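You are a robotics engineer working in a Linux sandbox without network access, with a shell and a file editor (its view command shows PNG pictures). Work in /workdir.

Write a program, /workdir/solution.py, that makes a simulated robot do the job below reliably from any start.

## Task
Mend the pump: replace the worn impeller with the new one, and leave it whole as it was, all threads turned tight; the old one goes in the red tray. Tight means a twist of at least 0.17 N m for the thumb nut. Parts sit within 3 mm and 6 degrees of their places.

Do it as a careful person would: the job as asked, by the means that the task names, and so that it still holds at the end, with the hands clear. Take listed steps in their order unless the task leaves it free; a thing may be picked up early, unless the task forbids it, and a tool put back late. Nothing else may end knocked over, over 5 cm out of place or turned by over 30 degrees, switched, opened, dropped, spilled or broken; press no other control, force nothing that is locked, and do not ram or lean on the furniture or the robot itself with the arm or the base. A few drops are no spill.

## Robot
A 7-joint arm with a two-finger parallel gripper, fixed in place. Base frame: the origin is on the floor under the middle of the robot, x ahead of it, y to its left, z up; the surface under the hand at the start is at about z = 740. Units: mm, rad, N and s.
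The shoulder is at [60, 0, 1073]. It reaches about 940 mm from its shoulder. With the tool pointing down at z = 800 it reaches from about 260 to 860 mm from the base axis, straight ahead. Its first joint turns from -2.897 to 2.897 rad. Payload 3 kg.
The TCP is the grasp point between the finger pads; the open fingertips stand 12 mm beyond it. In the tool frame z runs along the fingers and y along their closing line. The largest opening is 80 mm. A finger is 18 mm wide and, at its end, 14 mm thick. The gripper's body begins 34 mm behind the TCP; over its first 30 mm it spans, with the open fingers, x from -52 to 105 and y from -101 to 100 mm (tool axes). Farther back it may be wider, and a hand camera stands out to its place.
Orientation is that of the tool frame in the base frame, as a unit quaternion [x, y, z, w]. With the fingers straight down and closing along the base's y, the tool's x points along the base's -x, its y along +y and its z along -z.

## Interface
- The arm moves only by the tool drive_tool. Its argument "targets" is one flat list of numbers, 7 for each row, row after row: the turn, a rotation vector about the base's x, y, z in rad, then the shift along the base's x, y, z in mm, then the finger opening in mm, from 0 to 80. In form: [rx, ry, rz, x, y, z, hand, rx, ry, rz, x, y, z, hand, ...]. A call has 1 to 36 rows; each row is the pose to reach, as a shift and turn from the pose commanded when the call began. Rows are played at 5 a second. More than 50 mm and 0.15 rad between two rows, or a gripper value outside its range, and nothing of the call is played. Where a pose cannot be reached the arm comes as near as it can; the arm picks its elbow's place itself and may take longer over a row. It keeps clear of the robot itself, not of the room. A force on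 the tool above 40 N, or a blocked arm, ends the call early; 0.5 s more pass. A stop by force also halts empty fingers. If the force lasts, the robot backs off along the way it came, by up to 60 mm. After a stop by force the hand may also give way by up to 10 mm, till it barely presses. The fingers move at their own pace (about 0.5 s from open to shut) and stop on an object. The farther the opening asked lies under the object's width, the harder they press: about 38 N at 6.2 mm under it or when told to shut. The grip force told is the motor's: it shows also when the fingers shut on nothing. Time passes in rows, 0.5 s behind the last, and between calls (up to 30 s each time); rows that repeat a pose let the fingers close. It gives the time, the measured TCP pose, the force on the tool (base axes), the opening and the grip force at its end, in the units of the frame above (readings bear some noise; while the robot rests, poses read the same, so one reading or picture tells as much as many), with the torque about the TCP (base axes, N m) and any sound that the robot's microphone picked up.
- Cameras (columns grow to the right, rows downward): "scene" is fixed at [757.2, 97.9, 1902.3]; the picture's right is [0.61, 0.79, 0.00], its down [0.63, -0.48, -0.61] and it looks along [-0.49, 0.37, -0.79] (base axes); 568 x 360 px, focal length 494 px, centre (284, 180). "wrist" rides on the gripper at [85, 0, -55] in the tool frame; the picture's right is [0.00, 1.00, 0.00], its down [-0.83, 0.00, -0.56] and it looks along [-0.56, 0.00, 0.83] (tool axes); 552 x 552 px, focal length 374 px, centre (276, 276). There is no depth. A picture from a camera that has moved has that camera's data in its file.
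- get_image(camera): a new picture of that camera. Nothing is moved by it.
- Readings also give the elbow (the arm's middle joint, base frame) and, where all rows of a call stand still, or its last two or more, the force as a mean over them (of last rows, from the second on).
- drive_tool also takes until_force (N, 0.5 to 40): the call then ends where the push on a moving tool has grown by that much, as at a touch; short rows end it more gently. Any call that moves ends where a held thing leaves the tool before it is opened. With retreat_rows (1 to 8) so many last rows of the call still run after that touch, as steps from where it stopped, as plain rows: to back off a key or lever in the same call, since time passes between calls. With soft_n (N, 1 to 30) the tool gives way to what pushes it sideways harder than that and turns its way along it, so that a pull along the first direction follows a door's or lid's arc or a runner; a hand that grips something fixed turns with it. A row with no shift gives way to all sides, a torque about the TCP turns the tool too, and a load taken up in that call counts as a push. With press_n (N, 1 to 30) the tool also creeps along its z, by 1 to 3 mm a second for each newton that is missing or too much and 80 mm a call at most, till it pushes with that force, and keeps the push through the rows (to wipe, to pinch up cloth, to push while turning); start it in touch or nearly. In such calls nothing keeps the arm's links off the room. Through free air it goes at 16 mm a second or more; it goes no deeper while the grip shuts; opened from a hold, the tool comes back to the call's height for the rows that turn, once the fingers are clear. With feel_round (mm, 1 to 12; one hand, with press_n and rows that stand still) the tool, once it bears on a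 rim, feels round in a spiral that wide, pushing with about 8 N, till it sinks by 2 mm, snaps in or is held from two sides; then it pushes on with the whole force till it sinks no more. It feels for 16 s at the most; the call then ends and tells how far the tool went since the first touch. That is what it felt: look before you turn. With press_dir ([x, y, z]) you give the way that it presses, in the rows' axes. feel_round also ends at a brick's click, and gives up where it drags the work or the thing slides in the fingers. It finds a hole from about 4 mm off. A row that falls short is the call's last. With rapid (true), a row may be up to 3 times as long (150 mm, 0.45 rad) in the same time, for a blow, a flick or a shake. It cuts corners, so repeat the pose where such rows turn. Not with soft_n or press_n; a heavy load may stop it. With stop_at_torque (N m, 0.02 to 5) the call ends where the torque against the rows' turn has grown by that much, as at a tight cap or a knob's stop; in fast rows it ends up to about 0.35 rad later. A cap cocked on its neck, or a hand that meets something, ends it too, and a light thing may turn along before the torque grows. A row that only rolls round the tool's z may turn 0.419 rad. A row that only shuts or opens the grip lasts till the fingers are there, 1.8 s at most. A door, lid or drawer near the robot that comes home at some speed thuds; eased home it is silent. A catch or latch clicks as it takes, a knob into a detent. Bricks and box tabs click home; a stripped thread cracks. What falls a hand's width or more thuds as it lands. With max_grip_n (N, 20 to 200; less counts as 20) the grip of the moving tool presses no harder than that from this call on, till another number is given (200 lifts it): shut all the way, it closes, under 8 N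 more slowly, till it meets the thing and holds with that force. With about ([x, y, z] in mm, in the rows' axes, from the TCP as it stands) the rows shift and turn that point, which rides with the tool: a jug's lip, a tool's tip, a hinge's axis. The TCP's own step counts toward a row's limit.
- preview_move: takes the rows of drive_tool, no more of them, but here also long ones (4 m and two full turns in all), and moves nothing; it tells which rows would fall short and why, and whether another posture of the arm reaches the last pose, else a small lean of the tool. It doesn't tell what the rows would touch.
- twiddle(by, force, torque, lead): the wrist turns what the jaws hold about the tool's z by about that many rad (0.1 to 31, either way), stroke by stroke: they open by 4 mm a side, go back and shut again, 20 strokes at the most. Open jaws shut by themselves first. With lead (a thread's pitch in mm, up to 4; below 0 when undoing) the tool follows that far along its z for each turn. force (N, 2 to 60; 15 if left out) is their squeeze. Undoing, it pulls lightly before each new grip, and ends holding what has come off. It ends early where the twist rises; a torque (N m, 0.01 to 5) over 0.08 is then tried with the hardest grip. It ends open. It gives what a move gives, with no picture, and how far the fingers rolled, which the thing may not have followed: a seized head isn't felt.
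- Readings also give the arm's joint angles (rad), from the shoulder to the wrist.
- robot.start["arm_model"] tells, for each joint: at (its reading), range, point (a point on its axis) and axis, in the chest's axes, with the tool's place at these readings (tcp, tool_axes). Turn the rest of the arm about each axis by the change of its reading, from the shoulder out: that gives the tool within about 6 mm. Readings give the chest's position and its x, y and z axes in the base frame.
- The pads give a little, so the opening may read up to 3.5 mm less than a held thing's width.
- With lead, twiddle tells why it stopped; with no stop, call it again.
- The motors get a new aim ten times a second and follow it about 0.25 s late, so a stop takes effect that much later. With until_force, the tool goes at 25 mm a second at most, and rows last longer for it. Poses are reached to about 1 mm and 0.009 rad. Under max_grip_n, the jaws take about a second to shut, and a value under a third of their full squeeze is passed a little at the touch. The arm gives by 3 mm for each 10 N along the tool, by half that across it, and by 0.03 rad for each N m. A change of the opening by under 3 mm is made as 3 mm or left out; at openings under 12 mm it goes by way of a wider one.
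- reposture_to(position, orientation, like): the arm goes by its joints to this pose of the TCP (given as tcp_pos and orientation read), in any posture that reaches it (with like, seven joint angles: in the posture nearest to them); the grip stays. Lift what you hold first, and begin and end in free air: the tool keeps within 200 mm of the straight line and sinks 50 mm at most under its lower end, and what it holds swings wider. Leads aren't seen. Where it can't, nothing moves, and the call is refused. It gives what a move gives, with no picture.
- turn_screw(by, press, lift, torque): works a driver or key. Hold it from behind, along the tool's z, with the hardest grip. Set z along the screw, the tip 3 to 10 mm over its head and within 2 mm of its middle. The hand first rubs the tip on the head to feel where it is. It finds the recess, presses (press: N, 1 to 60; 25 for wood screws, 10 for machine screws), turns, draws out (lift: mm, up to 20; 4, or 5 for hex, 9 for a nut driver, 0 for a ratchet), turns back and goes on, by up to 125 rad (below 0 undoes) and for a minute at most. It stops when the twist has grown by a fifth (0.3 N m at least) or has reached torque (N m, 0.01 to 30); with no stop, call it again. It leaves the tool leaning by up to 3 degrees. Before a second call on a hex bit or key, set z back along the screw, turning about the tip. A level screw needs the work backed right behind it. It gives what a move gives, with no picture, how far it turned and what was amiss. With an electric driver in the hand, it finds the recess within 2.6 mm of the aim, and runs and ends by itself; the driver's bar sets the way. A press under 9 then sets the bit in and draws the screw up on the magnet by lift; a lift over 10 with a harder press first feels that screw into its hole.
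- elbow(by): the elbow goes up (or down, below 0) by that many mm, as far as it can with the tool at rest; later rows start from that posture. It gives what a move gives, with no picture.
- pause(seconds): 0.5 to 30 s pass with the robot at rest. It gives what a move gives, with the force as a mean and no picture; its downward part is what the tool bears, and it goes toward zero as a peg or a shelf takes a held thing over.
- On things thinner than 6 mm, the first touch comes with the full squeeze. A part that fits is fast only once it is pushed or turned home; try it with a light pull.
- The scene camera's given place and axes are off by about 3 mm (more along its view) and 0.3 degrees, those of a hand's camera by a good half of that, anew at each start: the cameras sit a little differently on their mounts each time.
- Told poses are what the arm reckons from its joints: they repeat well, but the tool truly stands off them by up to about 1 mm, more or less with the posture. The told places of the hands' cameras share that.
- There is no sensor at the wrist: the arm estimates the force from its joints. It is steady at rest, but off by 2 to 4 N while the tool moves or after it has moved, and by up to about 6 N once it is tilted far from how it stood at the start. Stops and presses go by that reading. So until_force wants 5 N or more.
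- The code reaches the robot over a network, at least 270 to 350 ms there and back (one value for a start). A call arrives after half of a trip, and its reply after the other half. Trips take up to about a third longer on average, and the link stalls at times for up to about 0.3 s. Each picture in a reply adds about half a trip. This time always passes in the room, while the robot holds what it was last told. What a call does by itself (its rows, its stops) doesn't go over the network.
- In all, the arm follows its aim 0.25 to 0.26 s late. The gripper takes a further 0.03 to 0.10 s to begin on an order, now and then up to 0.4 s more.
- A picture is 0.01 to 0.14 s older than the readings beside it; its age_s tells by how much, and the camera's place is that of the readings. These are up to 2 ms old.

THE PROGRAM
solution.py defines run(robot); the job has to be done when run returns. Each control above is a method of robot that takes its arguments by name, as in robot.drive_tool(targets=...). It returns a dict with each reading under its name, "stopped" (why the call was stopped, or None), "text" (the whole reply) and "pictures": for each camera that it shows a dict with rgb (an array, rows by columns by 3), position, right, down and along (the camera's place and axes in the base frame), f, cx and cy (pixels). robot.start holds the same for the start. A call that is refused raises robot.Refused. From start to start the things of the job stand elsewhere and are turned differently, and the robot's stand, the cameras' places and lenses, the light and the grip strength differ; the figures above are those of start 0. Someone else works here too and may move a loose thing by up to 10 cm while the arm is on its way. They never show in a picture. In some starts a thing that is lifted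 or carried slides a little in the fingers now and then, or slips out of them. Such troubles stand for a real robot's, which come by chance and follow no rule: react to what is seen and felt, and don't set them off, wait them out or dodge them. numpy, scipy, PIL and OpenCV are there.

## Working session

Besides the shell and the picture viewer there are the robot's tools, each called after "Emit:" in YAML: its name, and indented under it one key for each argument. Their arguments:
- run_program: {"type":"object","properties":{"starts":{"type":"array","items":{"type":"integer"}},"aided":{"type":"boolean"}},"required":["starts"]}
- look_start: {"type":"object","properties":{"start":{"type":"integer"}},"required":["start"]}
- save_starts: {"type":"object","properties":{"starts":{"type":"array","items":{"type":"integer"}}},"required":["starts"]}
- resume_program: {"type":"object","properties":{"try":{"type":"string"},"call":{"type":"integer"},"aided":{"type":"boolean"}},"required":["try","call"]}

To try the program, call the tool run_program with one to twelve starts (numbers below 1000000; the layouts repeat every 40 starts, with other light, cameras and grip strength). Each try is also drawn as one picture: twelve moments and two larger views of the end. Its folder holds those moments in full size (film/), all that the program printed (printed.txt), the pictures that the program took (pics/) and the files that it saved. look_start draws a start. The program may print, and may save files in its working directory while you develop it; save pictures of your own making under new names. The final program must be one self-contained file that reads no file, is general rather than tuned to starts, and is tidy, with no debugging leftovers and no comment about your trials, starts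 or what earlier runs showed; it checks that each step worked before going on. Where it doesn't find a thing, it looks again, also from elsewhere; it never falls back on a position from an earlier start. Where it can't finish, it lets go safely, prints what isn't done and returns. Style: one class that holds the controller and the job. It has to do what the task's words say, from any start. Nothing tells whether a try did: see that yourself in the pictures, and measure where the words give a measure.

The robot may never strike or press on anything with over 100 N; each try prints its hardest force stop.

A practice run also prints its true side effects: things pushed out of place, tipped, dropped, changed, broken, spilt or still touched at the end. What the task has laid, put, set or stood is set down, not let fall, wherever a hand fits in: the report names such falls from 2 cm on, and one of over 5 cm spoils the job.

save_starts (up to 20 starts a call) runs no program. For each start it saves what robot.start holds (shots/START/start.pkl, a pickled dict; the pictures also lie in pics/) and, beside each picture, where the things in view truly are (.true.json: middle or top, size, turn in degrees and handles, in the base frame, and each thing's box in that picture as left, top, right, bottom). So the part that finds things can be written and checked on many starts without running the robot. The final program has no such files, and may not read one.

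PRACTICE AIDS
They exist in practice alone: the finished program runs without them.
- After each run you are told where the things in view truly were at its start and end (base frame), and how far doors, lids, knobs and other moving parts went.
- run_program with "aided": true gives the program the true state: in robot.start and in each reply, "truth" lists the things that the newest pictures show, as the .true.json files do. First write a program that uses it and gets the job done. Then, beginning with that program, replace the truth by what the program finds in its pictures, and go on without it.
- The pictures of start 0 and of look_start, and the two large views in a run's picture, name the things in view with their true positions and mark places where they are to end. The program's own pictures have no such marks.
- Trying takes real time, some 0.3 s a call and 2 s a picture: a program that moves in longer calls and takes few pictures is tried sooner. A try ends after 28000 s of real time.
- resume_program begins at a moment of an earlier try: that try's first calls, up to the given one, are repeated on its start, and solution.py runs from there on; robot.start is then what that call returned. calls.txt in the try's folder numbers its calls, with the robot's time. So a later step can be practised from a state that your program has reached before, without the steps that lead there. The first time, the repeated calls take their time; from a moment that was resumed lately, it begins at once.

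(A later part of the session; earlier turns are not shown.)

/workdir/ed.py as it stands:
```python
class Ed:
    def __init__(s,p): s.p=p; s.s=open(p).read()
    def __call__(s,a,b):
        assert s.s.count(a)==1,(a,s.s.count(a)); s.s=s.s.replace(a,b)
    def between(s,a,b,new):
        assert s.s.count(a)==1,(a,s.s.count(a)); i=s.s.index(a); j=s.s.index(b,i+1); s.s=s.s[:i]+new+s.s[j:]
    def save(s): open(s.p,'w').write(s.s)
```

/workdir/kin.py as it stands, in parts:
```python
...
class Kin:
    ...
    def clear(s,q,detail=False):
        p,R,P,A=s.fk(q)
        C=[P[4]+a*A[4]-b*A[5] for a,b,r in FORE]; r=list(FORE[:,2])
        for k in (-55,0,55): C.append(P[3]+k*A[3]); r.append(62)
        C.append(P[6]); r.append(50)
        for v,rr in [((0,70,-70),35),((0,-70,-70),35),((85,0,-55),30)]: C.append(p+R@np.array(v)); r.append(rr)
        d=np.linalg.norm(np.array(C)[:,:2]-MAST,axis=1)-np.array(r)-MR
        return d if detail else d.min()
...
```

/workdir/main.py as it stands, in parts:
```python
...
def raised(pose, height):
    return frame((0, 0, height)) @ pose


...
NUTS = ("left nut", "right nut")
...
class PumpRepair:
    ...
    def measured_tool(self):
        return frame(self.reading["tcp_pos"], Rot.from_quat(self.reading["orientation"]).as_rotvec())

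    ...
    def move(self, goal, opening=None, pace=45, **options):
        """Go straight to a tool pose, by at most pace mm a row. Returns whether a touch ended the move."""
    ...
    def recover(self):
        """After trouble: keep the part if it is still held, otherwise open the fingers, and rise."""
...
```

```bash
cd /workdir && sed -n 800,1190p main.py
```

```text
        error = self.tool[2, 3] - seen[2, 3]
        self.move(raised(seen, 30))
        self.set_fingers(80)
        return error

    def survey(self):
        """Find the tray and the new impeller, and map where the board is bare."""
        centre = self.loose["pump"][:2, 3]
        grid = floor_grid(centre, self.board, 3, 300)
        bare = np.zeros(grid.shape[:2], bool)
        for turn in (-0.3, 0, 0.3):
            self.travel(self.lookout(self.shoulder[:2] + self.radius(centre) * unit(self.bearing(centre) + turn)))
            view = self.look()
            at = pixels(view, grid)
            plain = np.linalg.norm(sample(view["wide"], at), axis=2) < 0.2
            wooden = np.linalg.norm(sample(view["hue"], at) - self.wood, axis=2) < 0.085
            bare |= plain & wooden & in_sight(view, grid.reshape(-1, 3)).reshape(bare.shape)
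            for name in ("tray", "new impeller"):
                if name not in self.loose:
                    self.spot(view, name)
        bare = cv2.medianBlur(bare.astype(np.uint8), 3)
        self.room = grid[::3, ::3, :2].reshape(-1, 2), 3 * cv2.distanceTransform(bare, cv2.DIST_L2, 5)[::3, ::3].ravel()
        for name in ("tray", "new impeller"):
            if name not in self.loose:
                self.hunt(name, centre)

    def free_places(self, name):
        """Places on the board, the best first: bare, near the pump, and leaving the hand room at everything."""
        points, room = self.room
        size, radius = THINGS[name]["size"], self.radius(points.T)
        taken = {other: pose[:2, 3] for other, pose in self.loose.items() if other != name}
        if name != "housing" and "housing" in self.fitted:
            taken["housing"] = self.free_places("housing")[0]
        margins = [room - min(size, 35) - 10, np.minimum(780 - radius, radius - 420)]
        margins += [np.linalg.norm(points - at, axis=1) - size - THINGS[other]["size"] - 12 for other, at in taken.items()]
        cost = np.linalg.norm(points - taken["pump"], axis=1) + 0.3 * abs(radius - 620)
        for margin in margins:
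            cost += 100 * np.maximum(-margin, 0) + 3 * np.maximum(45 - margin, 0)
        return points[cost.argsort()]

    def rule_out(self, at):
        """Count the board as no longer bare round a place."""
        points, room = self.room
        self.room = points, np.minimum(room, np.linalg.norm(points - at[:2], axis=1) - 25)

    # ---- handling parts

    def span(self, name):
        """Opening with which the fingers pass round a part."""
        thing = THINGS[name]
        return min(80, 2 * thing["size"] + 16) if tilt(self.place_of(name)) > TIPPED else thing["width"] + 16

    def upright_grips(self, name):
        pose = self.place_of(name)
        at = moved(pose, np.array([0, 0, THINGS[name]["grip"]]))
        liked = heading(pose if name == "housing" else self.loose["pump"])
        if name in self.loose and name != "housing":
            liked = self.bearing(at)
        return [(hand_frame(at, liked + turn, pitch), abs(turn) + 8 * abs(pitch))
                for turn in np.arange(-20, 21) * math.pi / 20 for pitch in (0, 0.1, 0.2, 0.3, 0.42, -0.25)]

    def lying_grips(self, name):
        """Grips across a tipped part, best those that lean over its top, so that the hand can turn it far."""
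        pose = self.loose[name]
        at = moved(pose, np.array([0, 0, THINGS[name]["waist"]]))
        floor = lowest(pose, cloud(THINGS[name]["solids"]))
        to_foot = math.atan2(-pose[1, 2], -pose[0, 2])
        options = [(hand_frame(at, to_foot + math.pi), 10)]
        for yaw in np.arange(20) * math.pi / 10 if pose[2, 2] < -0.97 else [to_foot]:
            roll = self.split(hand_frame(at, yaw))[6] - self.bearing(at)
            options += [(hand_frame(at, yaw, pitch), 5 - 10 * pitch + 0.1 * abs(roll - LEANING_ROLL))
                        for pitch in (0, 0.15, 0.3, 0.43) if roll > ROLL_RANGE[0] + 2 * pitch]
        options = [(tool @ frame((0, 0, 4 - FINGERTIP)), cost) for tool, cost in options]
        return [(raised(tool, max(0, floor + 1.5 - lowest(tool, HAND_CORNERS))), cost) for tool, cost in options]

    def hand_for(self, name):
        """Tool pose for gripping a part."""
        grips = self.lying_grips if tilt(self.place_of(name)) > TIPPED else self.upright_grips
        return self.best_hand(grips(name), self.span(name), name)

    def pick(self, name):
        """Grip a part wherever and however it rests, and lift it clear."""
        thing, seated = THINGS[name], name in self.fitted
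        if seated:
            view = self.hover("pump", lambda: raised(self.hand_for(name), 40), self.span(name))
            if not self.see_on_pump(view, name, self.height_of(name)):
                self.find_on_pump(name, self.height_of(name))
            if name in NUTS and self.height_of(name) < THREAD_LENGTH - 2:
                raise RuntimeError(f"the {name} is still on its thread")
        else:
            if name in self.doubtful:
                self.hunt(name, self.loose[name][:2, 3])
            self.doubtful.add(name)
            far = self.hover(name, lambda: raised(self.hand_for(name), 120), self.span(name))
            near = self.hover(name, lambda: raised(self.hand_for(name), 32), self.span(name))
            pose = self.match([far, near], name, self.loose[name], ANY_LEVEL)[0]
            self.loose[name] = self.loose[name] if pose is None else pose
        pose, hand = self.place_of(name), self.hand_for(name)
        self.travel(raised(hand, min(self.tool[2, 3] - hand[2, 3], 25)), self.span(name))
        self.handled.add(name)
        if self.move(hand, pace=5, until_force=10) and self.tool[2, 3] > hand[2, 3] + 3:
            raise RuntimeError(f"the fingers met something over the {name}")
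        self.set_fingers(0, max_grip_n=45)
        widest = thing["width"] + 3 if tilt(pose) < TIPPED else 2 * thing["size"] + 3
        if not thing["width"] - 5 < self.reading["width"] < widest:
            raise RuntimeError(f"the fingers didn't close on the {name}")
        lift = thing["free"] + 5 - self.height_of(name) if seated else 15
        self.held, self.grasp = name, inverse(hand) @ pose
        self.fitted.pop(name, None)
        self.loose.pop(name, None)
        self.doubtful.discard(name)
        stuck = seated and self.move(raised(hand, 6), pace=2, until_force=7)
        if not stuck:
            self.move(raised(hand, lift), pace=10)
        if not stuck and tilt(pose) < TIPPED:
            view = self.look()
            self.check_grasp(view)
            stuck = seated and name in NUTS and self.match([view], "pump", self.loose["pump"], ON_FLOOR)[0] is None
        if stuck:
            self.move(hand, pace=3, until_force=15)
            self.let_go()
            self.fitted[name] = inverse(self.loose["pump"]) @ self.loose.pop(name)
            raise RuntimeError(f"the {name} doesn't come off")

    def turn_up(self):
        """Set the held part down as near to upright as the hand can lean."""
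        name = self.held
        points, options = cloud(THINGS[name]["solids"]), []
        over_top = self.grasp[0, 2] > -0.1
        for rank, at in enumerate(self.free_places(name)[:800:20]):
            yaw = self.bearing(at) + (LEANING_ROLL if over_top else LEANING_ROLL - math.pi)
            for pitch in np.arange(-15, 1) * 0.07 if over_top else [0]:
                tool = hand_frame((0, 0, 0), yaw, pitch)
                part = tool @ self.grasp
                tool = frame((*(at - moved(part, points.mean(0))[:2]), self.board - lowest(part, points))) @ tool
                if lowest(tool, HAND_CORNERS) > self.board + 1:
                    options.append((tool, 10 * tilt(part) + 0.1 * rank))
        hand = self.best_hand(options, min(80, 2 * THINGS[name]["size"] + 22), name)
        self.travel(raised(hand, 25))
        if not self.move(raised(hand, -8), pace=3, until_force=5) or self.tool[2, 3] > hand[2, 3] + 8:
            self.rule_out((hand @ self.grasp)[:3, 3])
            raise RuntimeError(f"the {name} didn't touch down at the height of its place")
        self.let_go(min(80, 2 * THINGS[name]["size"] + 22))
        self.doubtful.add(name)
        self.straighten()

    def take(self, name):
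        """Get a part into the fingers upright, standing it up first if it has tipped over."""
        for _ in range(6):
            if self.held != name:
                self.pick(name)
            if self.grasp[2, 2] < -math.cos(0.85):
                return
            self.turn_up()
        raise RuntimeError(f"the {name} doesn't stand up")

    def let_go(self, opening=None):
        """Open the fingers and draw back from the part, which then counts as loose."""
        name = self.held
        self.loose[name] = self.place_of(name)
        self.held = None
        self.set_fingers(opening or THINGS[name]["width"] + 12)
        self.move(raised(self.tool, 40), pace=20)

    def hand_to_stand(self, at):
        """Tool pose that stands the held part at a point, leaning it only where the reach needs that."""
        outward = np.array([*unit(self.bearing(at) - math.pi / 2), 0])
        options = []
        for yaw in np.arange(40) * math.pi / 20:
            tool = frame(at, (0, 0, yaw)) @ inverse(self.grasp)
            turn = abs(wrap(self.split(tool)[6] - self.bearing(at)))
            options += [(frame(at, lean * outward) @ frame(np.negative(at)) @ tool, turn + 12 * lean)
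                        for lean in (0, 0.1, 0.17, 0.24, 0.31)]
        return self.best_hand(options, THINGS[self.held]["width"] + 12, self.held)

    def stand(self, at):
        """Lower the held part till it touches, and let go."""
        name = self.held
        self.travel(raised(self.hand_to_stand(at), 22))
        self.check_grasp(self.look())
        hand = self.hand_to_stand(at)
        self.travel(raised(hand, 14))
        if not self.move(raised(hand, -6), pace=2, until_force=5) or self.tool[2, 3] > hand[2, 3] + 8:
            self.rule_out(at)
            raise RuntimeError(f"the {name} didn't touch down at the height of its place")
        self.let_go()
        if not self.spot(self.look(), name):
            raise RuntimeError(f"the {name} doesn't stand where it was put")

    def lay_aside(self, name):
        self.take(name)
        self.stand((*self.free_places(name)[0], self.board))

    def hand_to_fit(self, height):
        """Tool pose that holds the held part at a height over its seat."""
        thing, pump = THINGS[self.held], self.loose["pump"]
        step = thing["turns"] or math.pi / 20
        tools = [spun(pump @ thing["seat"], yaw) @ inverse(self.grasp) for yaw in np.arange(0, math.tau - 0.01, step)]
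        options = [(tool, abs(wrap(self.split(tool)[6] - heading(pump)))) for tool in tools]
        return raised(self.best_hand(options, thing["width"] + 12, self.held), height)

    def put_on(self, name, rest=0.0):
        """Bring a part to its seat, where it comes to rest that high, and see that it sits there."""
        if name in self.fitted and self.find_on_pump(name, self.height_of(name)) < rest + 2.5:
            return
        self.take(name)
        above = THINGS[name]["free"] + 7
        self.hover("pump", lambda: self.hand_to_fit(above))
        self.move(self.hand_to_fit(above - 3))
        home = self.hand_to_fit(rest)
        self.move(raised(home, -4), pace=3, until_force=6 if name in NUTS else 12)
        if self.tool[2, 3] > home[2, 3] + 2:
            self.move(raised(home, above - rest), pace=8)
            raise RuntimeError(f"the {name} caught on its way down")
        self.let_go()
        view = self.look()
        if not (self.spot(view, "pump") and self.see_on_pump(view, name, rest)):
            self.find_on_pump(name, rest)
        if self.height_of(name) > rest + 2.5:
            raise RuntimeError(f"the {name} sits too high")

    # ---- the thumb nuts

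    def nut_height(self, name):
        return self.find_on_pump(name, self.height_of(name))

    def hand_at_nut(self, name, roll):
        """Tool pose with the fingers round a nut, the hand turned by roll from its bearing."""
        at = raised(self.place_of(name), 17 - self.height_of(name))[:3, 3]
        return hand_frame(at, self.bearing(at) + roll)

    def reach_nut(self, name, roll):
        view = self.hover("pump", lambda: raised(self.hand_at_nut(name, roll), 33), 34)
        self.see_on_pump(view, name, self.height_of(name))
        if self.move(self.hand_at_nut(name, roll), pace=5, until_force=10):
            raise RuntimeError(f"the fingers met something over the {name}")

    def turn_nut(self, name, angle, grips):
        """Turn a nut by an angle (above 0 undoes it) for each grip force given, regripping in between."""
        self.reach_nut(name, STROKE_START + (STROKE if angle < 0 else 0))
        rolls = np.linspace(0, angle, math.ceil(abs(angle) / 0.41) + 1)
        lead = angle / math.tau * THREAD_PITCH
        rows = [[0, 0, 0, 0, 0, 0, 15]] + [[0, 0, roll, 0, 0, lead, 15] for roll in (*rolls, angle)]
        rows += [[0, 0, roll, 0, 0, lead, 33] for roll in (angle, *rolls[::-1])] + [[0, 0, 0, 0, 0, 0, 33]]
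        for grip in grips:
            self.drive(rows, self.tool, max_grip_n=grip)
            height = self.height_of(name)
            self.fitted[name] = raised(self.fitted[name], np.clip(height + lead, 0, THREAD_LENGTH) - height)

    def remove_nut(self, name):
        if name in self.fitted:
            self.draw_pump_near()
            turns = (THREAD_LENGTH + 0.6 - self.nut_height(name)) / THREAD_PITCH
            self.turn_nut(name, STROKE, [45] + [25] * max(1, math.ceil(turns * math.tau / STROKE) - 1))
        self.lay_aside(name)

    def start_nut(self, name):
        """Set a nut on its stud and run it down to just short of the housing."""
        self.draw_pump_near()
        self.put_on(name, THREAD_LENGTH)
        height = self.height_of(name)
        for _ in range(4):
            strokes = int((min(height, THREAD_LENGTH) - 0.7) / THREAD_PITCH * math.tau / STROKE)
            if strokes < 1:
                return
            self.turn_nut(name, -STROKE, [20] * strokes)
            height = self.nut_height(name)
        raise RuntimeError(f"the {name} doesn't run down its thread")

    def twist_holds(self, name):
        """Whether the nut stands the twist that counts as tight without turning on."""
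        self.reach_nut(name, 0.8)
        self.reading = self.robot.twiddle(by=3, force=40, torque=TIGHT, lead=THREAD_PITCH)
        self.tool = self.measured_tool()
        holds = "twist" in (self.reading["stopped"] or "")
        self.set_fingers(34)
        return holds

    def tighten(self):
        """Tighten the nuts by turns, so that the housing stays level, till the fingers slip on both."""
        self.draw_pump_near()
        for name in NUTS:
            if name not in self.fitted:
                self.start_nut(name)
        for name in NUTS[::-1] * 3:
            self.turn_nut(name, -STROKE, [38])
        for name in NUTS:
            if self.nut_height(name) > 2.5 or not any(self.twist_holds(name) for _ in range(3)):
                raise RuntimeError(f"the {name} isn't tight")

    # ---- the job

    def shift_pump(self, shift):
        """Take the closed pump by its neck and move it a little."""
        goal = self.loose["pump"][:2, 3] + shift
        self.hover("pump", lambda: self.over_pump(0, 160), 40)
        self.move(self.over_pump(0, 116), pace=5, until_force=10)
        self.set_fingers(0, max_grip_n=200)
        way = frame((*(goal - self.loose["pump"][:2, 3]), 0))
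        start = self.tool
        self.move(raised(start, 5), pace=2)
        self.move(way @ raised(start, 5), pace=3)
        self.move(way @ start, pace=2)
        self.loose["pump"] = way @ self.loose["pump"]
        self.set_fingers(40)
        self.hover("pump", lambda: self.over_pump(0, 160))

    def draw_pump_near(self):
        """Bring the far nut within reach of an upright hand, if it isn't and a nut holds the housing down."""
        if not any(name in self.fitted and self.height_of(name) < 3 for name in NUTS):
            return
        for _ in range(3):
            start = self.loose["pump"][:2, 3]
            spare = min(self.spare_reach(self.over_pump(x, 150)) for x in (-STUD_X, STUD_X))
            if spare > 8:
                return
            self.shift_pump((spare - 17) * unit(self.bearing(start)))
            self.pump_shift += self.loose["pump"][:2, 3] - start
        raise RuntimeError("the pump stays out of reach")

    def put_pump_back(self):
        if self.pump_shift.any():
            shift, self.pump_shift = -self.pump_shift, np.zeros(2)
            self.shift_pump(shift)

    def tray_place(self):
        centre = self.loose["tray"][:2, 3]
        nearer = np.clip(self.radius(centre) - 780, 0, 10)
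        return (*(centre - nearer * unit(self.bearing(centre))), self.board + TRAY_FLOOR)

    def discard_worn(self):
        name = "worn impeller"
        self.take(name)
        self.hover("tray", lambda: raised(self.hand_to_stand(self.tray_place()), 130))
        self.stand(self.tray_place())
        if (abs((inverse(self.loose["tray"]) @ self.loose[name])[:3, 3]) > (32, 26, 12)).any():
            raise RuntimeError("the worn impeller isn't in the tray")

    def withdraw(self):
        """Set down what is held, and lift the open hand clear."""
        if self.held:
            self.turn_up()
        if "pump" in self.loose:
            self.travel(self.lookout(self.loose["pump"][:2, 3]))

    def recover(self):
        """After trouble: keep the part if it is still held, otherwise open the fingers, and rise."""
        self.settle()
        if self.held and self.reading["width"] < THINGS[self.held]["width"] - 6:
            name, self.held = self.held, None
            pose = self.tool @ self.grasp
            self.loose[name] = frame((*pose[:2, 3], self.board), (0, 0, heading(pose) - math.pi / 2))
            self.doubtful.add(name)
            if apart(pose, self.loose["pump"] @ THINGS[name]["seat"]) < 5:
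                self.fitted[name] = raised(THINGS[name]["seat"], THREAD_LENGTH * (name in NUTS))
                del self.loose[name]
        if not self.held:
            self.set_fingers(min(self.reading["width"] + 12 * (self.reading["finger_force"] > 3), 80))
        self.rise()
        self.straighten()

    def attempt(self, step, *arguments):
        for tried in range(6):
            try:
                if tried:
                    self.recover()
                step(*arguments)
                return True
            except (RuntimeError, self.robot.Refused) as trouble:
                print(f"{self.reading['time_s']:.0f} s: {trouble}")
        return False

    def run(self):
        steps = [("find the pump", self.find_pump),
                 ("find the tray and the new impeller", self.survey),
                 *[(f"take off the {name}", self.remove_nut, name) for name in NUTS],
                 ("take off the housing", self.lay_aside, "housing"),
                 ("put the worn impeller in the tray", self.discard_worn),
                 ("fit the new impeller", self.put_on, "new impeller"),
                 ("fit the housing", self.put_on, "housing"),
                 *[(f"screw on the {name}", self.start_nut, name) for name in NUTS],
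                 ("tighten the nuts", self.tighten),
                 ("put the pump back", self.put_pump_back)]
        while steps and self.attempt(*steps[0][1:]):
            steps.pop(0)
        self.attempt(self.withdraw)
        print("Not done: " + "; ".join(step[0] for step in steps) if steps else "The pump is mended.")


def run(robot):
    PumpRepair(robot).run()
```

```bash
cd /workdir && cat devtail.py exphead.py mk.sh exp5.py exp6.py at.py; ls; ls runs 2>/dev/null | tail
```

```text
import pickle, time, traceback
class Dev(PumpRepair):
    def __init__(s, robot):
        s.f = open('log.txt', 'w'); s.truth = []; s.n = 0; s.depth = 0
        super().__init__(robot)
    def log(s, *a): print(f"{s.reading['time_s']:6.1f}", *a, file=s.f, flush=True)
    def err(s, name, pose):
        tn = {'pump': 'pump motor', 'housing': 'pump housing', 'left nut': 'thumb nut', 'right nut': 'thumb nut'}.get(name, name); out = []
        for t in s.truth:
            if t['name'] == tn and 'centre' in t:
                c = np.array(t['centre'], float); y = math.radians(t['yaw'])
                if name == 'housing': c[:2] += 12 * unit(y + math.pi / 2)
                c[2] = t['foot_top_z'][0]; out.append((np.linalg.norm(pose[:3, 3] - c), pose[:3, 3] - c, round(math.degrees(wrap(heading(pose) - math.pi / 2 - y)), 1), t['tilt']))
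        return min(out, key=lambda o: o[0])[1:] if out else ''
    def look(s):
        v = super().look(); s.truth = s.robot.img.get('truth') or []; s.n += 1
        d = {**s.reading, **s.robot.img}
        pickle.dump((d, {k: getattr(s, k) for k in ('mount', 'board', 'wood', 'loose', 'fitted', 'held', 'grasp', 'opening', 'room', 'handled', 'doubtful')}), open(f'v{s.n:03d}.pkl', 'wb'))
        s.log('LOOK', s.n, s.reading['tcp_pos'], 'w', s.reading['width']); return v
    def match(s, views, name, guess, play):
        pose, score = super().match(views, name, guess, play)
        if s.depth: pass
        elif pose is not None: s.log('   match', name, round(score, 2), pose[:3, 3], 'tilt', round(math.degrees(tilt(pose))), 'err', *s.err(name, pose))
        else:
            p, sc, _ = fit(views, s.shape(name), guess, play, s.screens(name)); s.log('   NOMATCH', name, round(sc, 2), '' if s.right_colour(views[-1], name, p) else 'COLOUR', p[:3, 3], 'err', *s.err(name, p))
        return pose, score
    def search(s, view, name, best=None):
        s.depth = 1; pose = super().search(view, name, best); s.depth = 0
        s.log('   search', name, *([None] if pose is None else [all_round(view, placed(s.shape(name), pose), s.screens(name)), pose[:3, 3], 'tilt', round(math.degrees(tilt(pose))), 'err', *s.err(name, pose)]))
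        return pose
    def feel_neck(s):
        e = super().feel_neck(); s.log('   felt', round(e, 2), 'board seen', round(s.board, 2)); return e
    def turn_up(s):
        s.log('TURN_UP', s.held, s.grasp[:3, 2], s.grasp[:3, 3]); super().turn_up(); s.log('   hand pitch', round(180 - math.degrees(tilt(s.tool))))
    def check_grasp(s, view):
        super().check_grasp(view); p = s.tool @ s.grasp
        s.log('   grasp', s.held, round(agreement(view, placed(THINGS[s.held]['solids'], p)), 2), s.grasp[:3, 3], 'tilt', round(tilt(p), 3), 'err', *s.err(s.held, p))
    def drive(s, rows, end, **o):
        try: return super().drive(rows, end, **o)
        finally:
            l = s.reading
            if o or l['stopped'] or 'out of reach' in l['text']: s.log('   drive', o, l['tcp_pos'], 'aim', end[:3, 3], 'F', l['ft_force'], 'Tz', l['torque'][2], 'w', l['width'], l['finger_force'], 'q7', l['joint angles'][6], (l['stopped'] or '')[:50], 'SHORT' * ('out of reach' in l['text']))
            if 'sound' in l and l['sound']: s.log('   SOUND', l['sound'])
    def twist_holds(s, name):
        r = super().twist_holds(name); s.log('   twist', name, r); return r
    def attempt(s, step, *a):
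        s.log('STEP', step.__name__, *a); return super().attempt(step, *a)
    def recover(s):
        s.log('RECOVER', s.held); super().recover()
    def find_pump(s):
        super().find_pump(); s.log('   mount', s.mount[:3, 3], Rot.from_matrix(s.mount[:3, :3]).as_rotvec() * 1000, 'board', s.board, 'wood', s.wood)
class Spy:
    def __init__(s, robot): s.robot = robot; s.job = None
    def __getattr__(s, k): return getattr(s.robot, k)
    def get_image(s, **o):
        s.img = s.robot.get_image(**o); return s.img
    def twiddle(s, **o):
        r = s.robot.twiddle(**o); s.job.log('   twiddle', o, r['stopped'], r['torque'], r['text'][-170:].replace('\n', ' ')); return r
def run(robot):
    np.set_printoptions(precision=2, suppress=True, linewidth=200)
    spy = Spy(robot); spy.job = Dev(spy); spy.job.run()

def resume(robot, run, n):
    np.set_printoptions(precision=2, suppress=True, linewidth=200)
    d, st = pickle.load(open(f'/workdir/runs/{run}/v{n:03d}.pkl','rb'))
    spy = Spy(robot); spy.start = pickle.load(open(f'/workdir/shots/{int(run.split("start")[1])%40}/start.pkl','rb'))
    j = spy.job = Dev(spy)
    for k,v in st.items(): setattr(j,k,v)
    j.settle(); return j
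#!/bin/bash
cat main.py devtail.py exphead.py $1 > solution.py; echo "RUN,N='$2',$3" >> solution.py

def run(robot):
    j = resume(robot, '025_start8', 50)
    name='right nut'
    print(j.held, j.loose.keys(), j.reading['width'])
    j.held=None; j.set_fingers(45); j.rise()
    j.loose[name]=frame((-40,650,j.board)); j.handled.add(name); j.doubtful.add(name)
    j.attempt(j.start_nut,name)
    j.attempt(j.tighten)
def knock(j,name,rng,height=12):
    def grips(name):
        pose=j.place_of(name); at=moved(pose,np.array([0,0,THINGS[name]['grip']]))
        o=[(hand_frame(at,j.bearing(at)+t,p),abs(t-1.2)-10*p) for t in np.arange(-0.9,3,0.2) for p in (0,0.2,0.3,0.42)]
        return [(raised(t,max(0,j.board+1.5-lowest(t,HAND_CORNERS))),c) for t,c in o]
    j.upright_grips=grips; j.take(name); del j.upright_grips
    points=cloud(THINGS[name]['solids']); options=[]
    for rank,at in enumerate(j.free_places(name)[:800:20]):
        tool=hand_frame((0,0,0),j.bearing(at)+rng.uniform(1.4,2.2),-1.08 if 'imp' in name else -0.95); part=tool@j.grasp
        tool=frame((*(at-moved(part,points.mean(0))[:2]),j.board+height-lowest(part,points)))@tool
        options.append((raised(tool,max(0,j.board+3-lowest(tool,HAND_CORNERS))),0.1*rank))
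    hand=j.best_hand(options,70,name); j.travel(raised(hand,25)); j.move(hand,pace=5,until_force=6)
    j.let_go(75); j.doubtful.add(name); j.straighten()
def shots(j,name,rng):
    j.travel(j.lookout(j.loose[name][:2,3])); j.look()
    tn={'housing':'pump housing','left nut':'thumb nut','right nut':'thumb nut'}.get(name,name)
    T=sorted([t for t in j.truth if t['name']==tn],key=lambda t:np.hypot(*(np.array(t['centre'][:2])-j.loose[name][:2,3])))
    print(name,j.n,T[:1])
    if not T: return
    c=np.array(T[0]['centre'],float); j.loose[name]=frame((*c[:2],j.board))
    for h in (210,140,140,140,55,55):
        off=rng.uniform(-1,1,2)*h*0.15
        try: j.travel(j.best_hand([(hand_frame((*(c[:2]+off),j.board+h+40*(name=='housing')),j.bearing(c)+t),rng.uniform(0,3)) for t in np.arange(-1.5,3,0.5)],60,name),60); j.look()
        except RuntimeError as e: print(e)
def run(robot):
    j = resume(robot, RUN, N); rng=np.random.default_rng(N+len(RUN)+int(RUN[9:]))
    for name in ('worn impeller','new impeller','left nut','right nut','housing'):
        try: knock(j,name,rng,1 if 'nut' in name else 5 if 'imp' in name else rng.choice([5,60])); shots(j,name,rng)
        except RuntimeError as e: print(name,e); j.recover()
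import sys,re,glob,util
def call_of(run,n):
    d,_=util.load(f'runs/{run}/v{n:03d}.pkl'); k=0
    for l in open(f'runs/{run}/calls.txt'):
        if 'get_image' in l:
            k+=1
            if k==n: return l.strip()
if __name__=='__main__':
    for run in sys.argv[2:]:
        for f in sorted(glob.glob(f'runs/{run}/v*.pkl')):
            d,st=util.load(f)
            if eval(sys.argv[1],dict(st,d=d)): n=int(f[-7:-4]); print(run,n,call_of(run,n)); break
a1.py
a2.py
a3.py
a4.py
a5.py
a6.py
a7.py
at.py
base7.py
bundle.py
crop.py
dbg.py
devtail.py
dims.py
e1.py
e10.py
e2.py
e3.py
e4.py
e5.py
e6.py
e7.py
e8.py
e9.py
ed.py
ev1.py
ev2.py
ev3.py
ev4.py
ev5.py
ev6.py
ev7.py
ev8.py
ev9.py
exp1.py
exp2.py
exp3.py
exp4.py
exp5.py
exp6.py
exphead.py
fit22.py
gt.py
hooks.py
hue.py
kin.py
lib.py
main.py
main_024.py
main_025.py
mk.sh
p1.py
p2.py
p3.py
p4.py
p5.py
pics
plan.py
plan2.py
plan3.py
plan4.py
plan5.py
plan6.py
rj.py
runs
shots
show.py
solution.py
start0
t1.py
t2.py
t2b.py
t3.py
tmp
util.py
vis.py
027_start8
028_start39
029_start8
030_start8
031_start8
032_start7
033_start2
034_start13
035_start12
036_start6
```

```bash
cd /workdir && cp main.py main_036.py && python - <<'E'
from ed import Ed
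r=Ed('main.py')
r('''        if self.tool[2, 3] > home[2, 3] + 2:
            self.move(raised(home, above - rest), pace=8)
''','''        if name in NUTS and self.tool[2, 3] > home[2, 3] + 5:
            self.feel_for_stud()
        if self.tool[2, 3] > home[2, 3] + (5 if name in NUTS else 2):
            self.move(raised(home, above - rest), pace=8)
''')
r('''    def nut_height(self, name):
''','''    def feel_for_stud(self):
        """Rub the held nut round on the tip of the stud till it sinks over it."""
        self.reading = self.robot.drive_tool(targets=[0.0] * 21, press_n=8, feel_round=3)
        self.tool = self.measured_tool()

    def nut_height(self, name):
''')
r('''        """Set down what is held, and lift the open hand clear."""
        if self.held:
''','''        """Set down what is held, and lift the open hand clear."""
        self.recover()
        if self.held:
''')
r('> (32, 26, 12)).any()','> (32, 26, 30)).any()')
r.save()
E
cat main.py devtail.py exphead.py exp5.py > solution.py; python -c "import solution"; cat runs/031_start8/log.txt | cut -c1-200 | tail -60
```

```text
 923.4 LOOK 48 [-33.0, 394.3, 1078.3] w 47.7
 923.4    search right nut None
 929.9 LOOK 49 [-92.3, 642.3, 1078.9] w 47.7
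 929.9    search right nut None
 937.3 LOOK 50 [319.2, 513.6, 1078.2] w 47.7
 937.3    search right nut None
 943.0 LOOK 51 [498.7, 371.1, 1078.6] w 47.7
 943.0    search right nut None
 943.0 RECOVER None
 953.9 LOOK 52 [-70.8, 559.7, 1079.7] w 47.7
 953.9    search right nut None
 959.5 LOOK 53 [128.4, 570.5, 1078.4] w 47.7
 959.5    search right nut None
 965.5 LOOK 54 [-32.5, 394.9, 1078.2] w 47.7
 965.5    search right nut None
 971.4 LOOK 55 [-91.4, 642.0, 1078.7] w 47.7
 971.4    search right nut None
 978.8 LOOK 56 [318.6, 513.4, 1078.8] w 47.7
 978.8    search right nut None
 984.6 LOOK 57 [498.8, 371.4, 1078.7] w 47.7
 984.6    search right nut None
 984.6 RECOVER None
 995.2 LOOK 58 [-70.6, 559.6, 1079.1] w 47.7
 995.2    search right nut None
1001.5 LOOK 59 [126.7, 571.0, 1078.2] w 47.7
1001.5    search right nut None
1007.8 LOOK 60 [-32.5, 394.2, 1078.5] w 47.7
1007.8    search right nut None
1014.5 LOOK 61 [-90.9, 641.7, 1079.3] w 47.7
1014.5    search right nut None
1022.1 LOOK 62 [319.9, 514.2, 1078.2] w 47.7
1022.1    search right nut None
1027.8 LOOK 63 [498.1, 371.1, 1078.6] w 47.7
1027.8    search right nut None
1027.8 RECOVER None
1039.3 LOOK 64 [-69.9, 559.4, 1079.0] w 47.7
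1039.3    search right nut None
1045.8 LOOK 65 [125.7, 571.2, 1078.5] w 47.7
1045.8    search right nut None
1052.9 LOOK 66 [-30.9, 394.6, 1078.6] w 47.7
1052.9    search right nut None
1058.8 LOOK 67 [-91.7, 642.5, 1079.0] w 47.7
1058.8    search right nut None
1065.7 LOOK 68 [319.3, 512.6, 1079.1] w 47.7
1065.7    search right nut None
1071.7 LOOK 69 [499.5, 371.6, 1078.4] w 47.7
1071.7    search right nut None
1071.7 RECOVER None
1082.8 LOOK 70 [-71.9, 559.3, 1079.4] w 47.7
1082.8    search right nut None
1089.3 LOOK 71 [126.9, 570.6, 1078.0] w 47.7
1089.3    search right nut None
1096.1 LOOK 72 [-31.8, 395.4, 1078.6] w 47.7
1096.1    search right nut None
1102.8 LOOK 73 [-91.3, 641.5, 1078.6] w 47.7
1102.8    search right nut None
1110.2 LOOK 74 [319.0, 513.9, 1078.4] w 47.7
1110.2    search right nut None
1116.0 LOOK 75 [499.1, 371.9, 1079.0] w 47.7
1116.0    search right nut None
```

Emit:
resume_program:
  try: "025_start8"
  call: 260
  aided: true

```text
start 8: the program ran to its end; ended at 980 s after 180 calls; force stops 0; side effects: none; picture: runs/037_start8/film.png
truly, at the start (base frame, mm): pump motor middle [73.0, 626.0, 806.0], turned -6.0 degrees; pump seal middle [73.0, 626.0, 808.0], turned -6.0 degrees; new impeller middle [203.0, 563.0, 761.0], turned -175.0 degrees; pump housing middle [72.0, 614.0, 839.0], turned -6.0 degrees; thumb nut middle [25.0, 631.0, 856.0], turned -6.0 degrees; thumb nut middle [121.0, 621.0, 856.0], turned -6.0 degrees; red tray top [371.0, 540.0, 753.0], turned 133.0 degrees; tray middle [371.0, 540.0, 760.0], turned -137.0 degrees; drain pump board middle [182.0, 693.0, 744.0], turned -4.0 degrees
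truly, at the end (base frame, mm): pump motor middle [75.0, 626.0, 806.0], turned -5.0 degrees; pump seal middle [75.0, 626.0, 808.0], turned -5.0 degrees; pump housing middle [73.0, 615.0, 839.0], turned -5.0 degrees; thumb nut middle [27.0, 630.0, 856.0], turned 172.0 degrees; thumb nut middle [122.0, 622.0, 856.0], turned 60.0 degrees; worn impeller middle [370.0, 541.0, 765.0], turned 64.0 degrees; red tray top [371.0, 540.0, 753.0], turned 133.0 degrees; drain pump board middle [182.0, 693.0, 744.0], turned -4.0 degrees; tray middle [371.0, 540.0, 760.0], turned -137.0 degrees; drain pump leaflet middle [70.0, 1027.0, 873.0], turned 0.0 degrees
None dict_keys(['pump', 'tray', 'worn impeller', 'right nut']) 40.9
```

```bash
cd /workdir && cut -c1-190 runs/037_start8/log.txt | grep -v "^.......   drive {'max_grip" | head -120
```

```text
 560.8 STEP start_nut right nut
 565.9 LOOK 1 [-17.8, 501.7, 1078.8] w 45.0
 565.9    search right nut [0.72] [-65.07 662.67 764.52] tilt 180 err [-1.07 -1.33 15.52] 70.0 180
 576.6 LOOK 2 [-65.9, 665.9, 886.8] w 42.0
 576.6    match right nut 0.82 [-64.6  664.96 764.43] tilt 180 err [-0.6   0.96 15.43] 70.0 180
 580.1 LOOK 3 [-65.7, 667.8, 798.7] w 42.0
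 580.1    match right nut 0.69 [-65.14 666.29 764.25] tilt 180 err [-1.14  2.29 15.25] 70.0 180
 580.1    match right nut 0.76 [-64.29 663.88 762.78] tilt 180 err [-0.29 -0.12 13.78] 70.0 180
 583.8    drive {'until_force': 10} [-65.3, 667.4, 764.6] aim [-65.32 667.06 764.94] F [-1.6, -0.1, 1.0] Tz 0.14 w 42.0 0.0 q7 -3.189  
 586.8 TURN_UP right nut [0.42 0.   0.91] [-2.14 -0.    3.35]
 601.2    drive {'until_force': 5} [-107.3, 705.4, 767.6] aim [-107.26  704.52  759.48] F [-1.3, -1.0, 2.7] Tz -0.26 w 23.7 44.0 q7 -0.895 stopped in row 10: the force on the tool changed b 
 603.9    hand pitch 52
 611.6 LOOK 4 [-71.6, 559.3, 1078.2] w 47.7
 611.6    search right nut None
 618.8 LOOK 5 [-98.3, 700.5, 903.0] w 47.7
 618.8    search right nut None
 627.2 LOOK 6 [-98.6, 700.6, 902.9] w 47.7
 627.2    search right nut [0.5] [-110.38  707.64  759.8 ] tilt 90 err [-7.38 -3.36 13.8 ] -89.6 90
 640.5 LOOK 7 [-102.2, 711.0, 887.8] w 41.7
 640.5    match right nut 0.7 [-109.52  708.6   759.81] tilt 90 err [-6.52 -2.4  13.81] -90.0 90
 643.8 LOOK 8 [-101.4, 712.0, 800.1] w 41.7
 643.8    match right nut 0.7 [-108.44  708.68  759.95] tilt 90 err [-5.44 -2.32 13.95] -91.4 90
 643.8    match right nut 0.67 [-110.27  708.01  762.01] tilt 89 err [-7.27 -2.99 16.01] -90.4 90
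 647.3    drive {'until_force': 10} [-101.3, 711.6, 770.1] aim [-101.91  711.33  770.15] F [-0.9, -0.5, 0.7] Tz -0.01 w 41.7 0.2 q7 1.326  
 650.5 TURN_UP right nut [-1.    0.   -0.02] [9.   0.   8.14]
 660.4    drive {'until_force': 5} [271.9, 699.1, 770.3] aim [271.32 698.31 761.07] F [-0.7, -0.5, 1.6] Tz -0.12 w 23.1 43.9 q7 1.272 stopped in row 10: the force on the tool changed b 
 663.0    hand pitch 0
 669.1 LOOK 9 [221.8, 555.5, 1078.1] w 48.1
 669.1    search right nut None
 676.5 LOOK 10 [269.4, 689.6, 902.8] w 48.1
 676.5    search right nut [0.47] [262.51 700.62 763.87] tilt 93 err [-7.49  0.62 18.87] -89.2 90
 685.8 LOOK 11 [272.7, 699.8, 891.6] w 42.1
 685.8    match right nut 0.71 [264.12 701.42 763.83] tilt 91 err [-5.88  1.42 18.83] -90.0 90
 688.9 LOOK 12 [274.4, 699.8, 803.6] w 42.1
 688.9    match right nut 0.75 [264.68 701.72 763.78] tilt 92 err [-5.32  1.72 18.78] -90.2 90
 688.9    match right nut 0.71 [263.19 701.78 761.97] tilt 90 err [-6.81  1.78 16.97] -90.0 90
 692.5    drive {'until_force': 10} [273.0, 700.0, 769.5] aim [273.25 700.18 769.83] F [-1.2, 0.0, -0.5] Tz 0.09 w 42.1 0.1 q7 -1.766  
 695.4 TURN_UP right nut [ 0.99 -0.   -0.14] [-8.91  0.    9.3 ]
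 706.4    drive {'until_force': 5} [-104.5, 705.3, 764.7] aim [-104.32  705.59  756.94] F [-1.3, 0.1, 1.6] Tz -0.21 w 23.6 44.1 q7 -0.894 stopped in row 11: the force on the tool changed b 
 709.2    hand pitch 52
 716.6 LOOK 13 [-69.1, 559.8, 1078.5] w 47.5
 716.6    search right nut [0.81] [-103.67  705.68  748.7 ] tilt 0 err [-0.67 -0.32 -0.3 ] -176.0 0
 721.9 LOOK 14 [-103.3, 705.9, 882.4] w 40.6
 721.9    match right nut 0.71 [-103.41  706.29  748.72] tilt 0 err [-0.41  0.29 -0.28] -176.0 0
 725.1 LOOK 15 [-103.4, 706.3, 794.3] w 40.6
 725.1    match right nut 0.75 [-103.09  706.75  748.81] tilt 0 err [-0.09  0.75 -0.19] -176.0 0
 725.1    match right nut 0.72 [-103.2   705.68  749.85] tilt 0 err [-0.2  -0.32  0.85] -176.0 0
 728.8    drive {'until_force': 10} [-103.4, 705.5, 762.8] aim [-103.2   705.67  763.35] F [0.4, -0.6, -0.4] Tz -0.18 w 40.6 0.0 q7 0.337  
 733.1 LOOK 16 [-103.6, 705.1, 778.2] w 23.8
 733.1    grasp right nut 0.81 [-1.   -0.3  14.19] tilt 0.004 err [-0.18  0.06  0.01] -176.0 0
 742.6 LOOK 17 [119.0, 622.7, 883.0] w 23.8
 742.6    grasp right nut 0.82 [-1.    0.59 14.29] tilt 0.003 err [ 0.02  0.17 -0.29] -173.6 0
 742.6    match pump 0.7 [ 72.52 626.65 748.03] tilt 0 err [-0.48  0.65 -0.97] -0.5 0
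 746.1    drive {'until_force': 6} [119.5, 622.4, 875.6] aim [119.24 622.17 864.57] F [-1.6, -1.5, -1.2] Tz -0.22 w 23.8 44.0 q7 1.417 stopped in row 4: the force on the tool changed by 
 757.3 LOOK 18 [120.0, 622.3, 908.7] w 37.0
 757.3    match pump 0.71 [ 73.19 627.09 748.14] tilt 0 err [-0.81  1.09 -0.86] -0.1 0
 757.3    match right nut 0.88 [121.31 622.81 855.03] tilt 0 err [-0.69  0.81  0.03] -92.2 0
 768.4 LOOK 19 [121.1, 623.4, 898.2] w 34.0
 768.4    match pump 0.69 [ 73.1  625.96 748.16] tilt 0 err [-0.9  -0.04 -0.84] -0.1 0
 768.4    match right nut 0.9 [121.29 622.26 855.09] tilt 0 err [-0.71  0.26  0.09] -92.1 0
 771.3    drive {'until_force': 10} [121.3, 622.1, 865.1] aim [121.29 622.26 865.19] F [-1.2, -0.2, 0.2] Tz -0.01 w 34.0 0.1 q7 -2.964  
 833.5 LOOK 20 [120.6, 622.5, 899.7] w 35.9
 833.5    match pump 0.74 [ 73.19 627.02 748.09] tilt 0 err [-0.81  1.02 -0.91] -0.2 0
 833.5    match right nut 0.76 [121.6  622.74 849.24] tilt 0 err [-0.4   0.74 -0.76] 17.8 0
 833.5 STEP tighten
 842.5 LOOK 21 [121.5, 622.9, 898.1] w 35.9
 842.5    match pump 0.66 [ 73.61 625.86 748.2 ] tilt 0 err [-0.39 -0.14 -0.8 ] -0.2 0
 842.5    match right nut 0.9 [121.81 622.02 849.71] tilt 0 err [-0.19  0.02 -0.29] 17.8 0
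 845.4    drive {'until_force': 10} [122.4, 622.0, 864.7] aim [121.81 622.02 865.2 ] F [-0.2, -0.3, -0.9] Tz -0.15 w 35.9 0.1 q7 -2.964  
 856.7 LOOK 22 [26.7, 630.4, 898.4] w 33.6
 856.7    match pump 0.74 [ 74.84 625.42 748.37] tilt 0 err [-0.16 -0.58 -0.63] -0.0 0
 856.7    match left nut 0.89 [ 26.66 630.12 849.66] tilt 0 err [-0.34  0.12 -0.34] -110.0 0
 859.7    drive {'until_force': 10} [26.3, 630.1, 865.3] aim [ 26.66 630.12 865.34] F [-0.6, -0.6, 0.6] Tz -0.3 w 33.6 0.1 q7 -2.932  
 871.1 LOOK 23 [122.8, 621.8, 897.8] w 33.8
 871.1    match pump 0.64 [ 73.89 625.78 748.31] tilt 0 err [-1.11 -0.22 -0.69] -0.1 0
 871.1    match right nut 0.9 [121.98 622.1  849.  ] tilt 0 err [-0.02  0.1   0.  ] -70.1 0
 874.0    drive {'until_force': 10} [122.6, 622.1, 865.1] aim [121.98 622.1  865.24] F [-0.9, -0.5, 1.2] Tz -0.12 w 33.8 0.1 q7 -2.969  
 885.5 LOOK 24 [25.8, 630.8, 899.0] w 33.3
 885.5    match pump 0.71 [ 74.62 625.33 748.51] tilt 0 err [-0.38 -0.67 -0.49] 0.2 0
 885.5    match left nut 0.9 [ 26.77 629.93 849.16] tilt 0 err [-0.23 -0.07  0.16] 158.2 0
 888.5    drive {'until_force': 10} [27.3, 629.9, 865.2] aim [ 26.77 629.93 865.53] F [-1.1, -0.9, 0.0] Tz 0.09 w 33.3 0.1 q7 -2.937  
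 899.9 LOOK 25 [123.0, 621.9, 898.0] w 33.1
 899.9    match pump 0.62 [ 74.15 625.56 748.06] tilt 1 err [-0.85 -0.44 -0.94] -0.0 0
 899.9    match right nut 0.9 [122.28 621.93 848.99] tilt 1 err [-0.72 -0.07 -0.01] -66.0 0
 902.9    drive {'until_force': 10} [121.8, 622.3, 864.9] aim [122.28 621.93 865.01] F [-0.4, -1.0, 0.5] Tz 0.03 w 33.1 0.1 q7 -2.948  
 914.1 LOOK 26 [26.3, 630.2, 898.0] w 33.4
 914.1    match pump 0.65 [ 74.89 625.38 748.  ] tilt 1 err [-0.11 -0.62 -1.  ] -0.1 0
 914.1    match left nut 0.88 [ 26.64 630.27 849.18] tilt 1 err [-0.36  0.27  0.18] -179.1 0
 917.0    drive {'until_force': 10} [27.0, 630.7, 864.9] aim [ 26.64 630.27 864.99] F [-0.4, -0.1, 0.0] Tz -0.04 w 33.4 0.2 q7 -2.929  
 933.6 LOOK 27 [27.5, 631.3, 899.7] w 36.1
 933.6    match pump 0.76 [ 74.34 626.7  747.8 ] tilt 0 err [-0.66  0.7  -1.2 ] -0.3 0
 933.6    match left nut 0.74 [ 26.6  631.21 848.56] tilt 0 err [-0.4   1.21 -0.44] -178.3 0
 938.2 LOOK 28 [26.5, 631.2, 897.9] w 33.1
 938.2    match pump 0.76 [ 74.39 626.5  747.93] tilt 0 err [-0.61  0.5  -1.07] -0.2 0
 938.2    match left nut 0.8 [ 26.5  630.88 848.83] tilt 0 err [-0.5   0.88 -0.17] -178.2 0
 941.1    drive {'until_force': 10} [26.8, 630.9, 864.6] aim [ 26.5  630.88 864.96] F [-0.2, 0.5, -0.4] Tz -0.06 w 33.1 0.0 q7 -0.726  
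 941.1    twiddle {'by': 3, 'force': 40, 'torque': 0.25, 'lead': 1.0} the twist at the wrist rose to the torque asked for [-0.09, 0.39, -0.1] 0.1, 1073.2] chest axes: [[1.0, 0.0, 0.0], [0.0,
 954.2    twist left nut True
 958.7 LOOK 29 [122.3, 622.6, 899.0] w 34.5
 958.7    match pump 0.73 [ 74.03 627.11 748.02] tilt 0 err [-0.97  1.11 -0.98] -0.1 0
 958.7    match right nut 0.74 [122.23 622.91 848.49] tilt 0 err [-0.77  0.91 -0.51] -66.1 0
 963.0 LOOK 30 [122.3, 623.7, 898.6] w 34.5
 963.0    match pump 0.72 [ 73.4  627.06 748.01] tilt 0 err [-1.6   1.06 -0.99] -0.0 0
 963.0    match right nut 0.76 [122.   622.8  848.76] tilt 0 err [-1.    0.8  -0.24] -66.0 0
 966.0    drive {'until_force': 10} [121.6, 622.5, 864.2] aim [122.   622.8  864.74] F [-0.7, -0.2, -0.5] Tz -0.12 w 34.5 0.1 q7 -0.733  
 966.0    twiddle {'by': 3, 'force': 40, 'torque': 0.25, 'lead': 1.0} the twist at the wrist rose to the torque asked for [-0.12, 0.13, -0.07] 0.1, 1073.2] chest axes: [[1.0, 0.0, 0.0], [0.0
 980.1    twist right nut True
```

View /workdir/runs/037_start8/film.png

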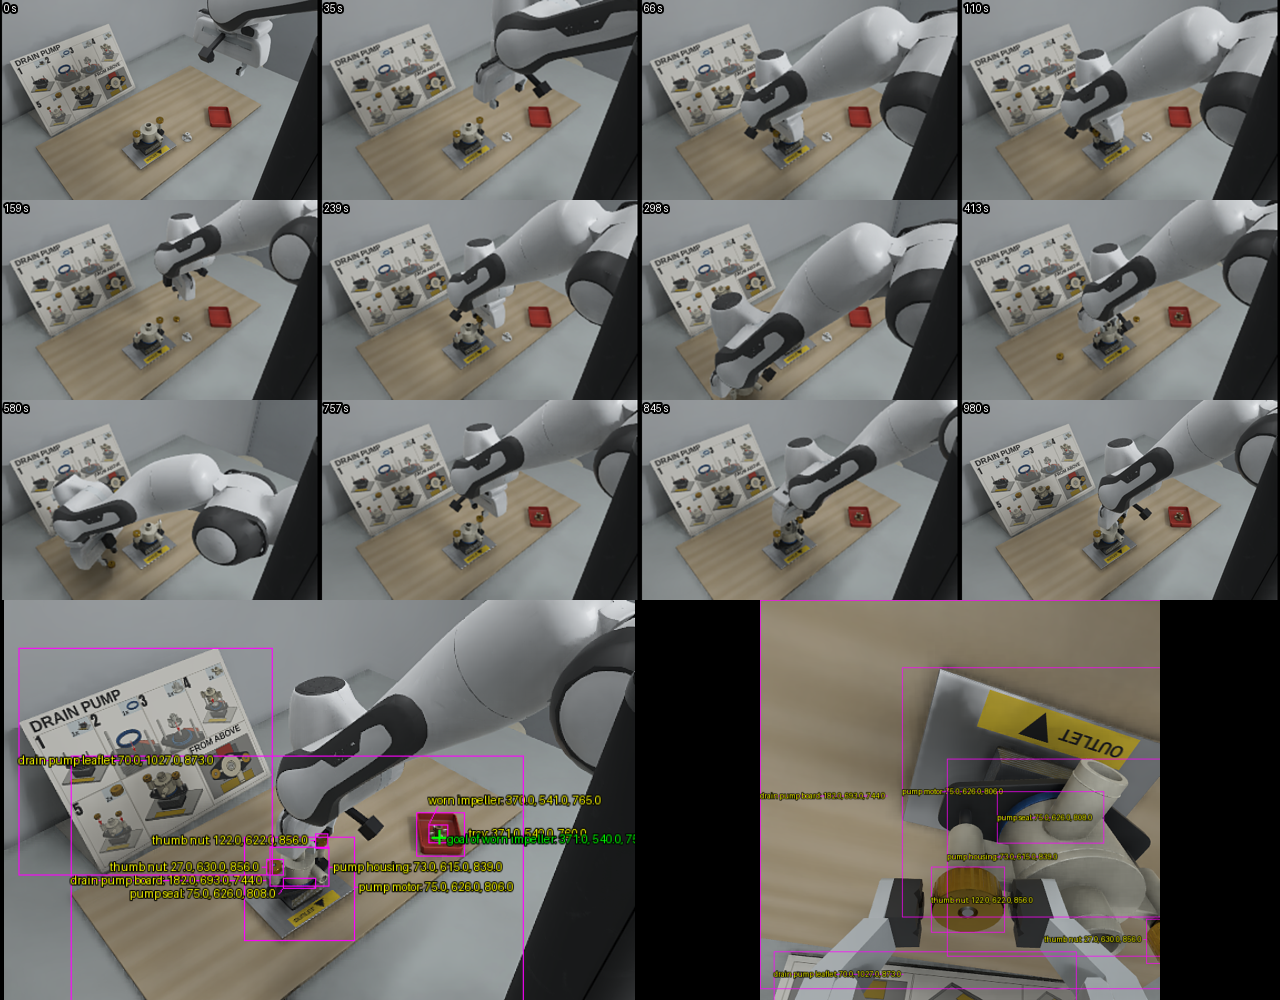

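```bash
cd /workdir && cat main.py devtail.py > solution.py && cp main.py main_038.py && python -c "import solution"
```

```text
(no output)
```

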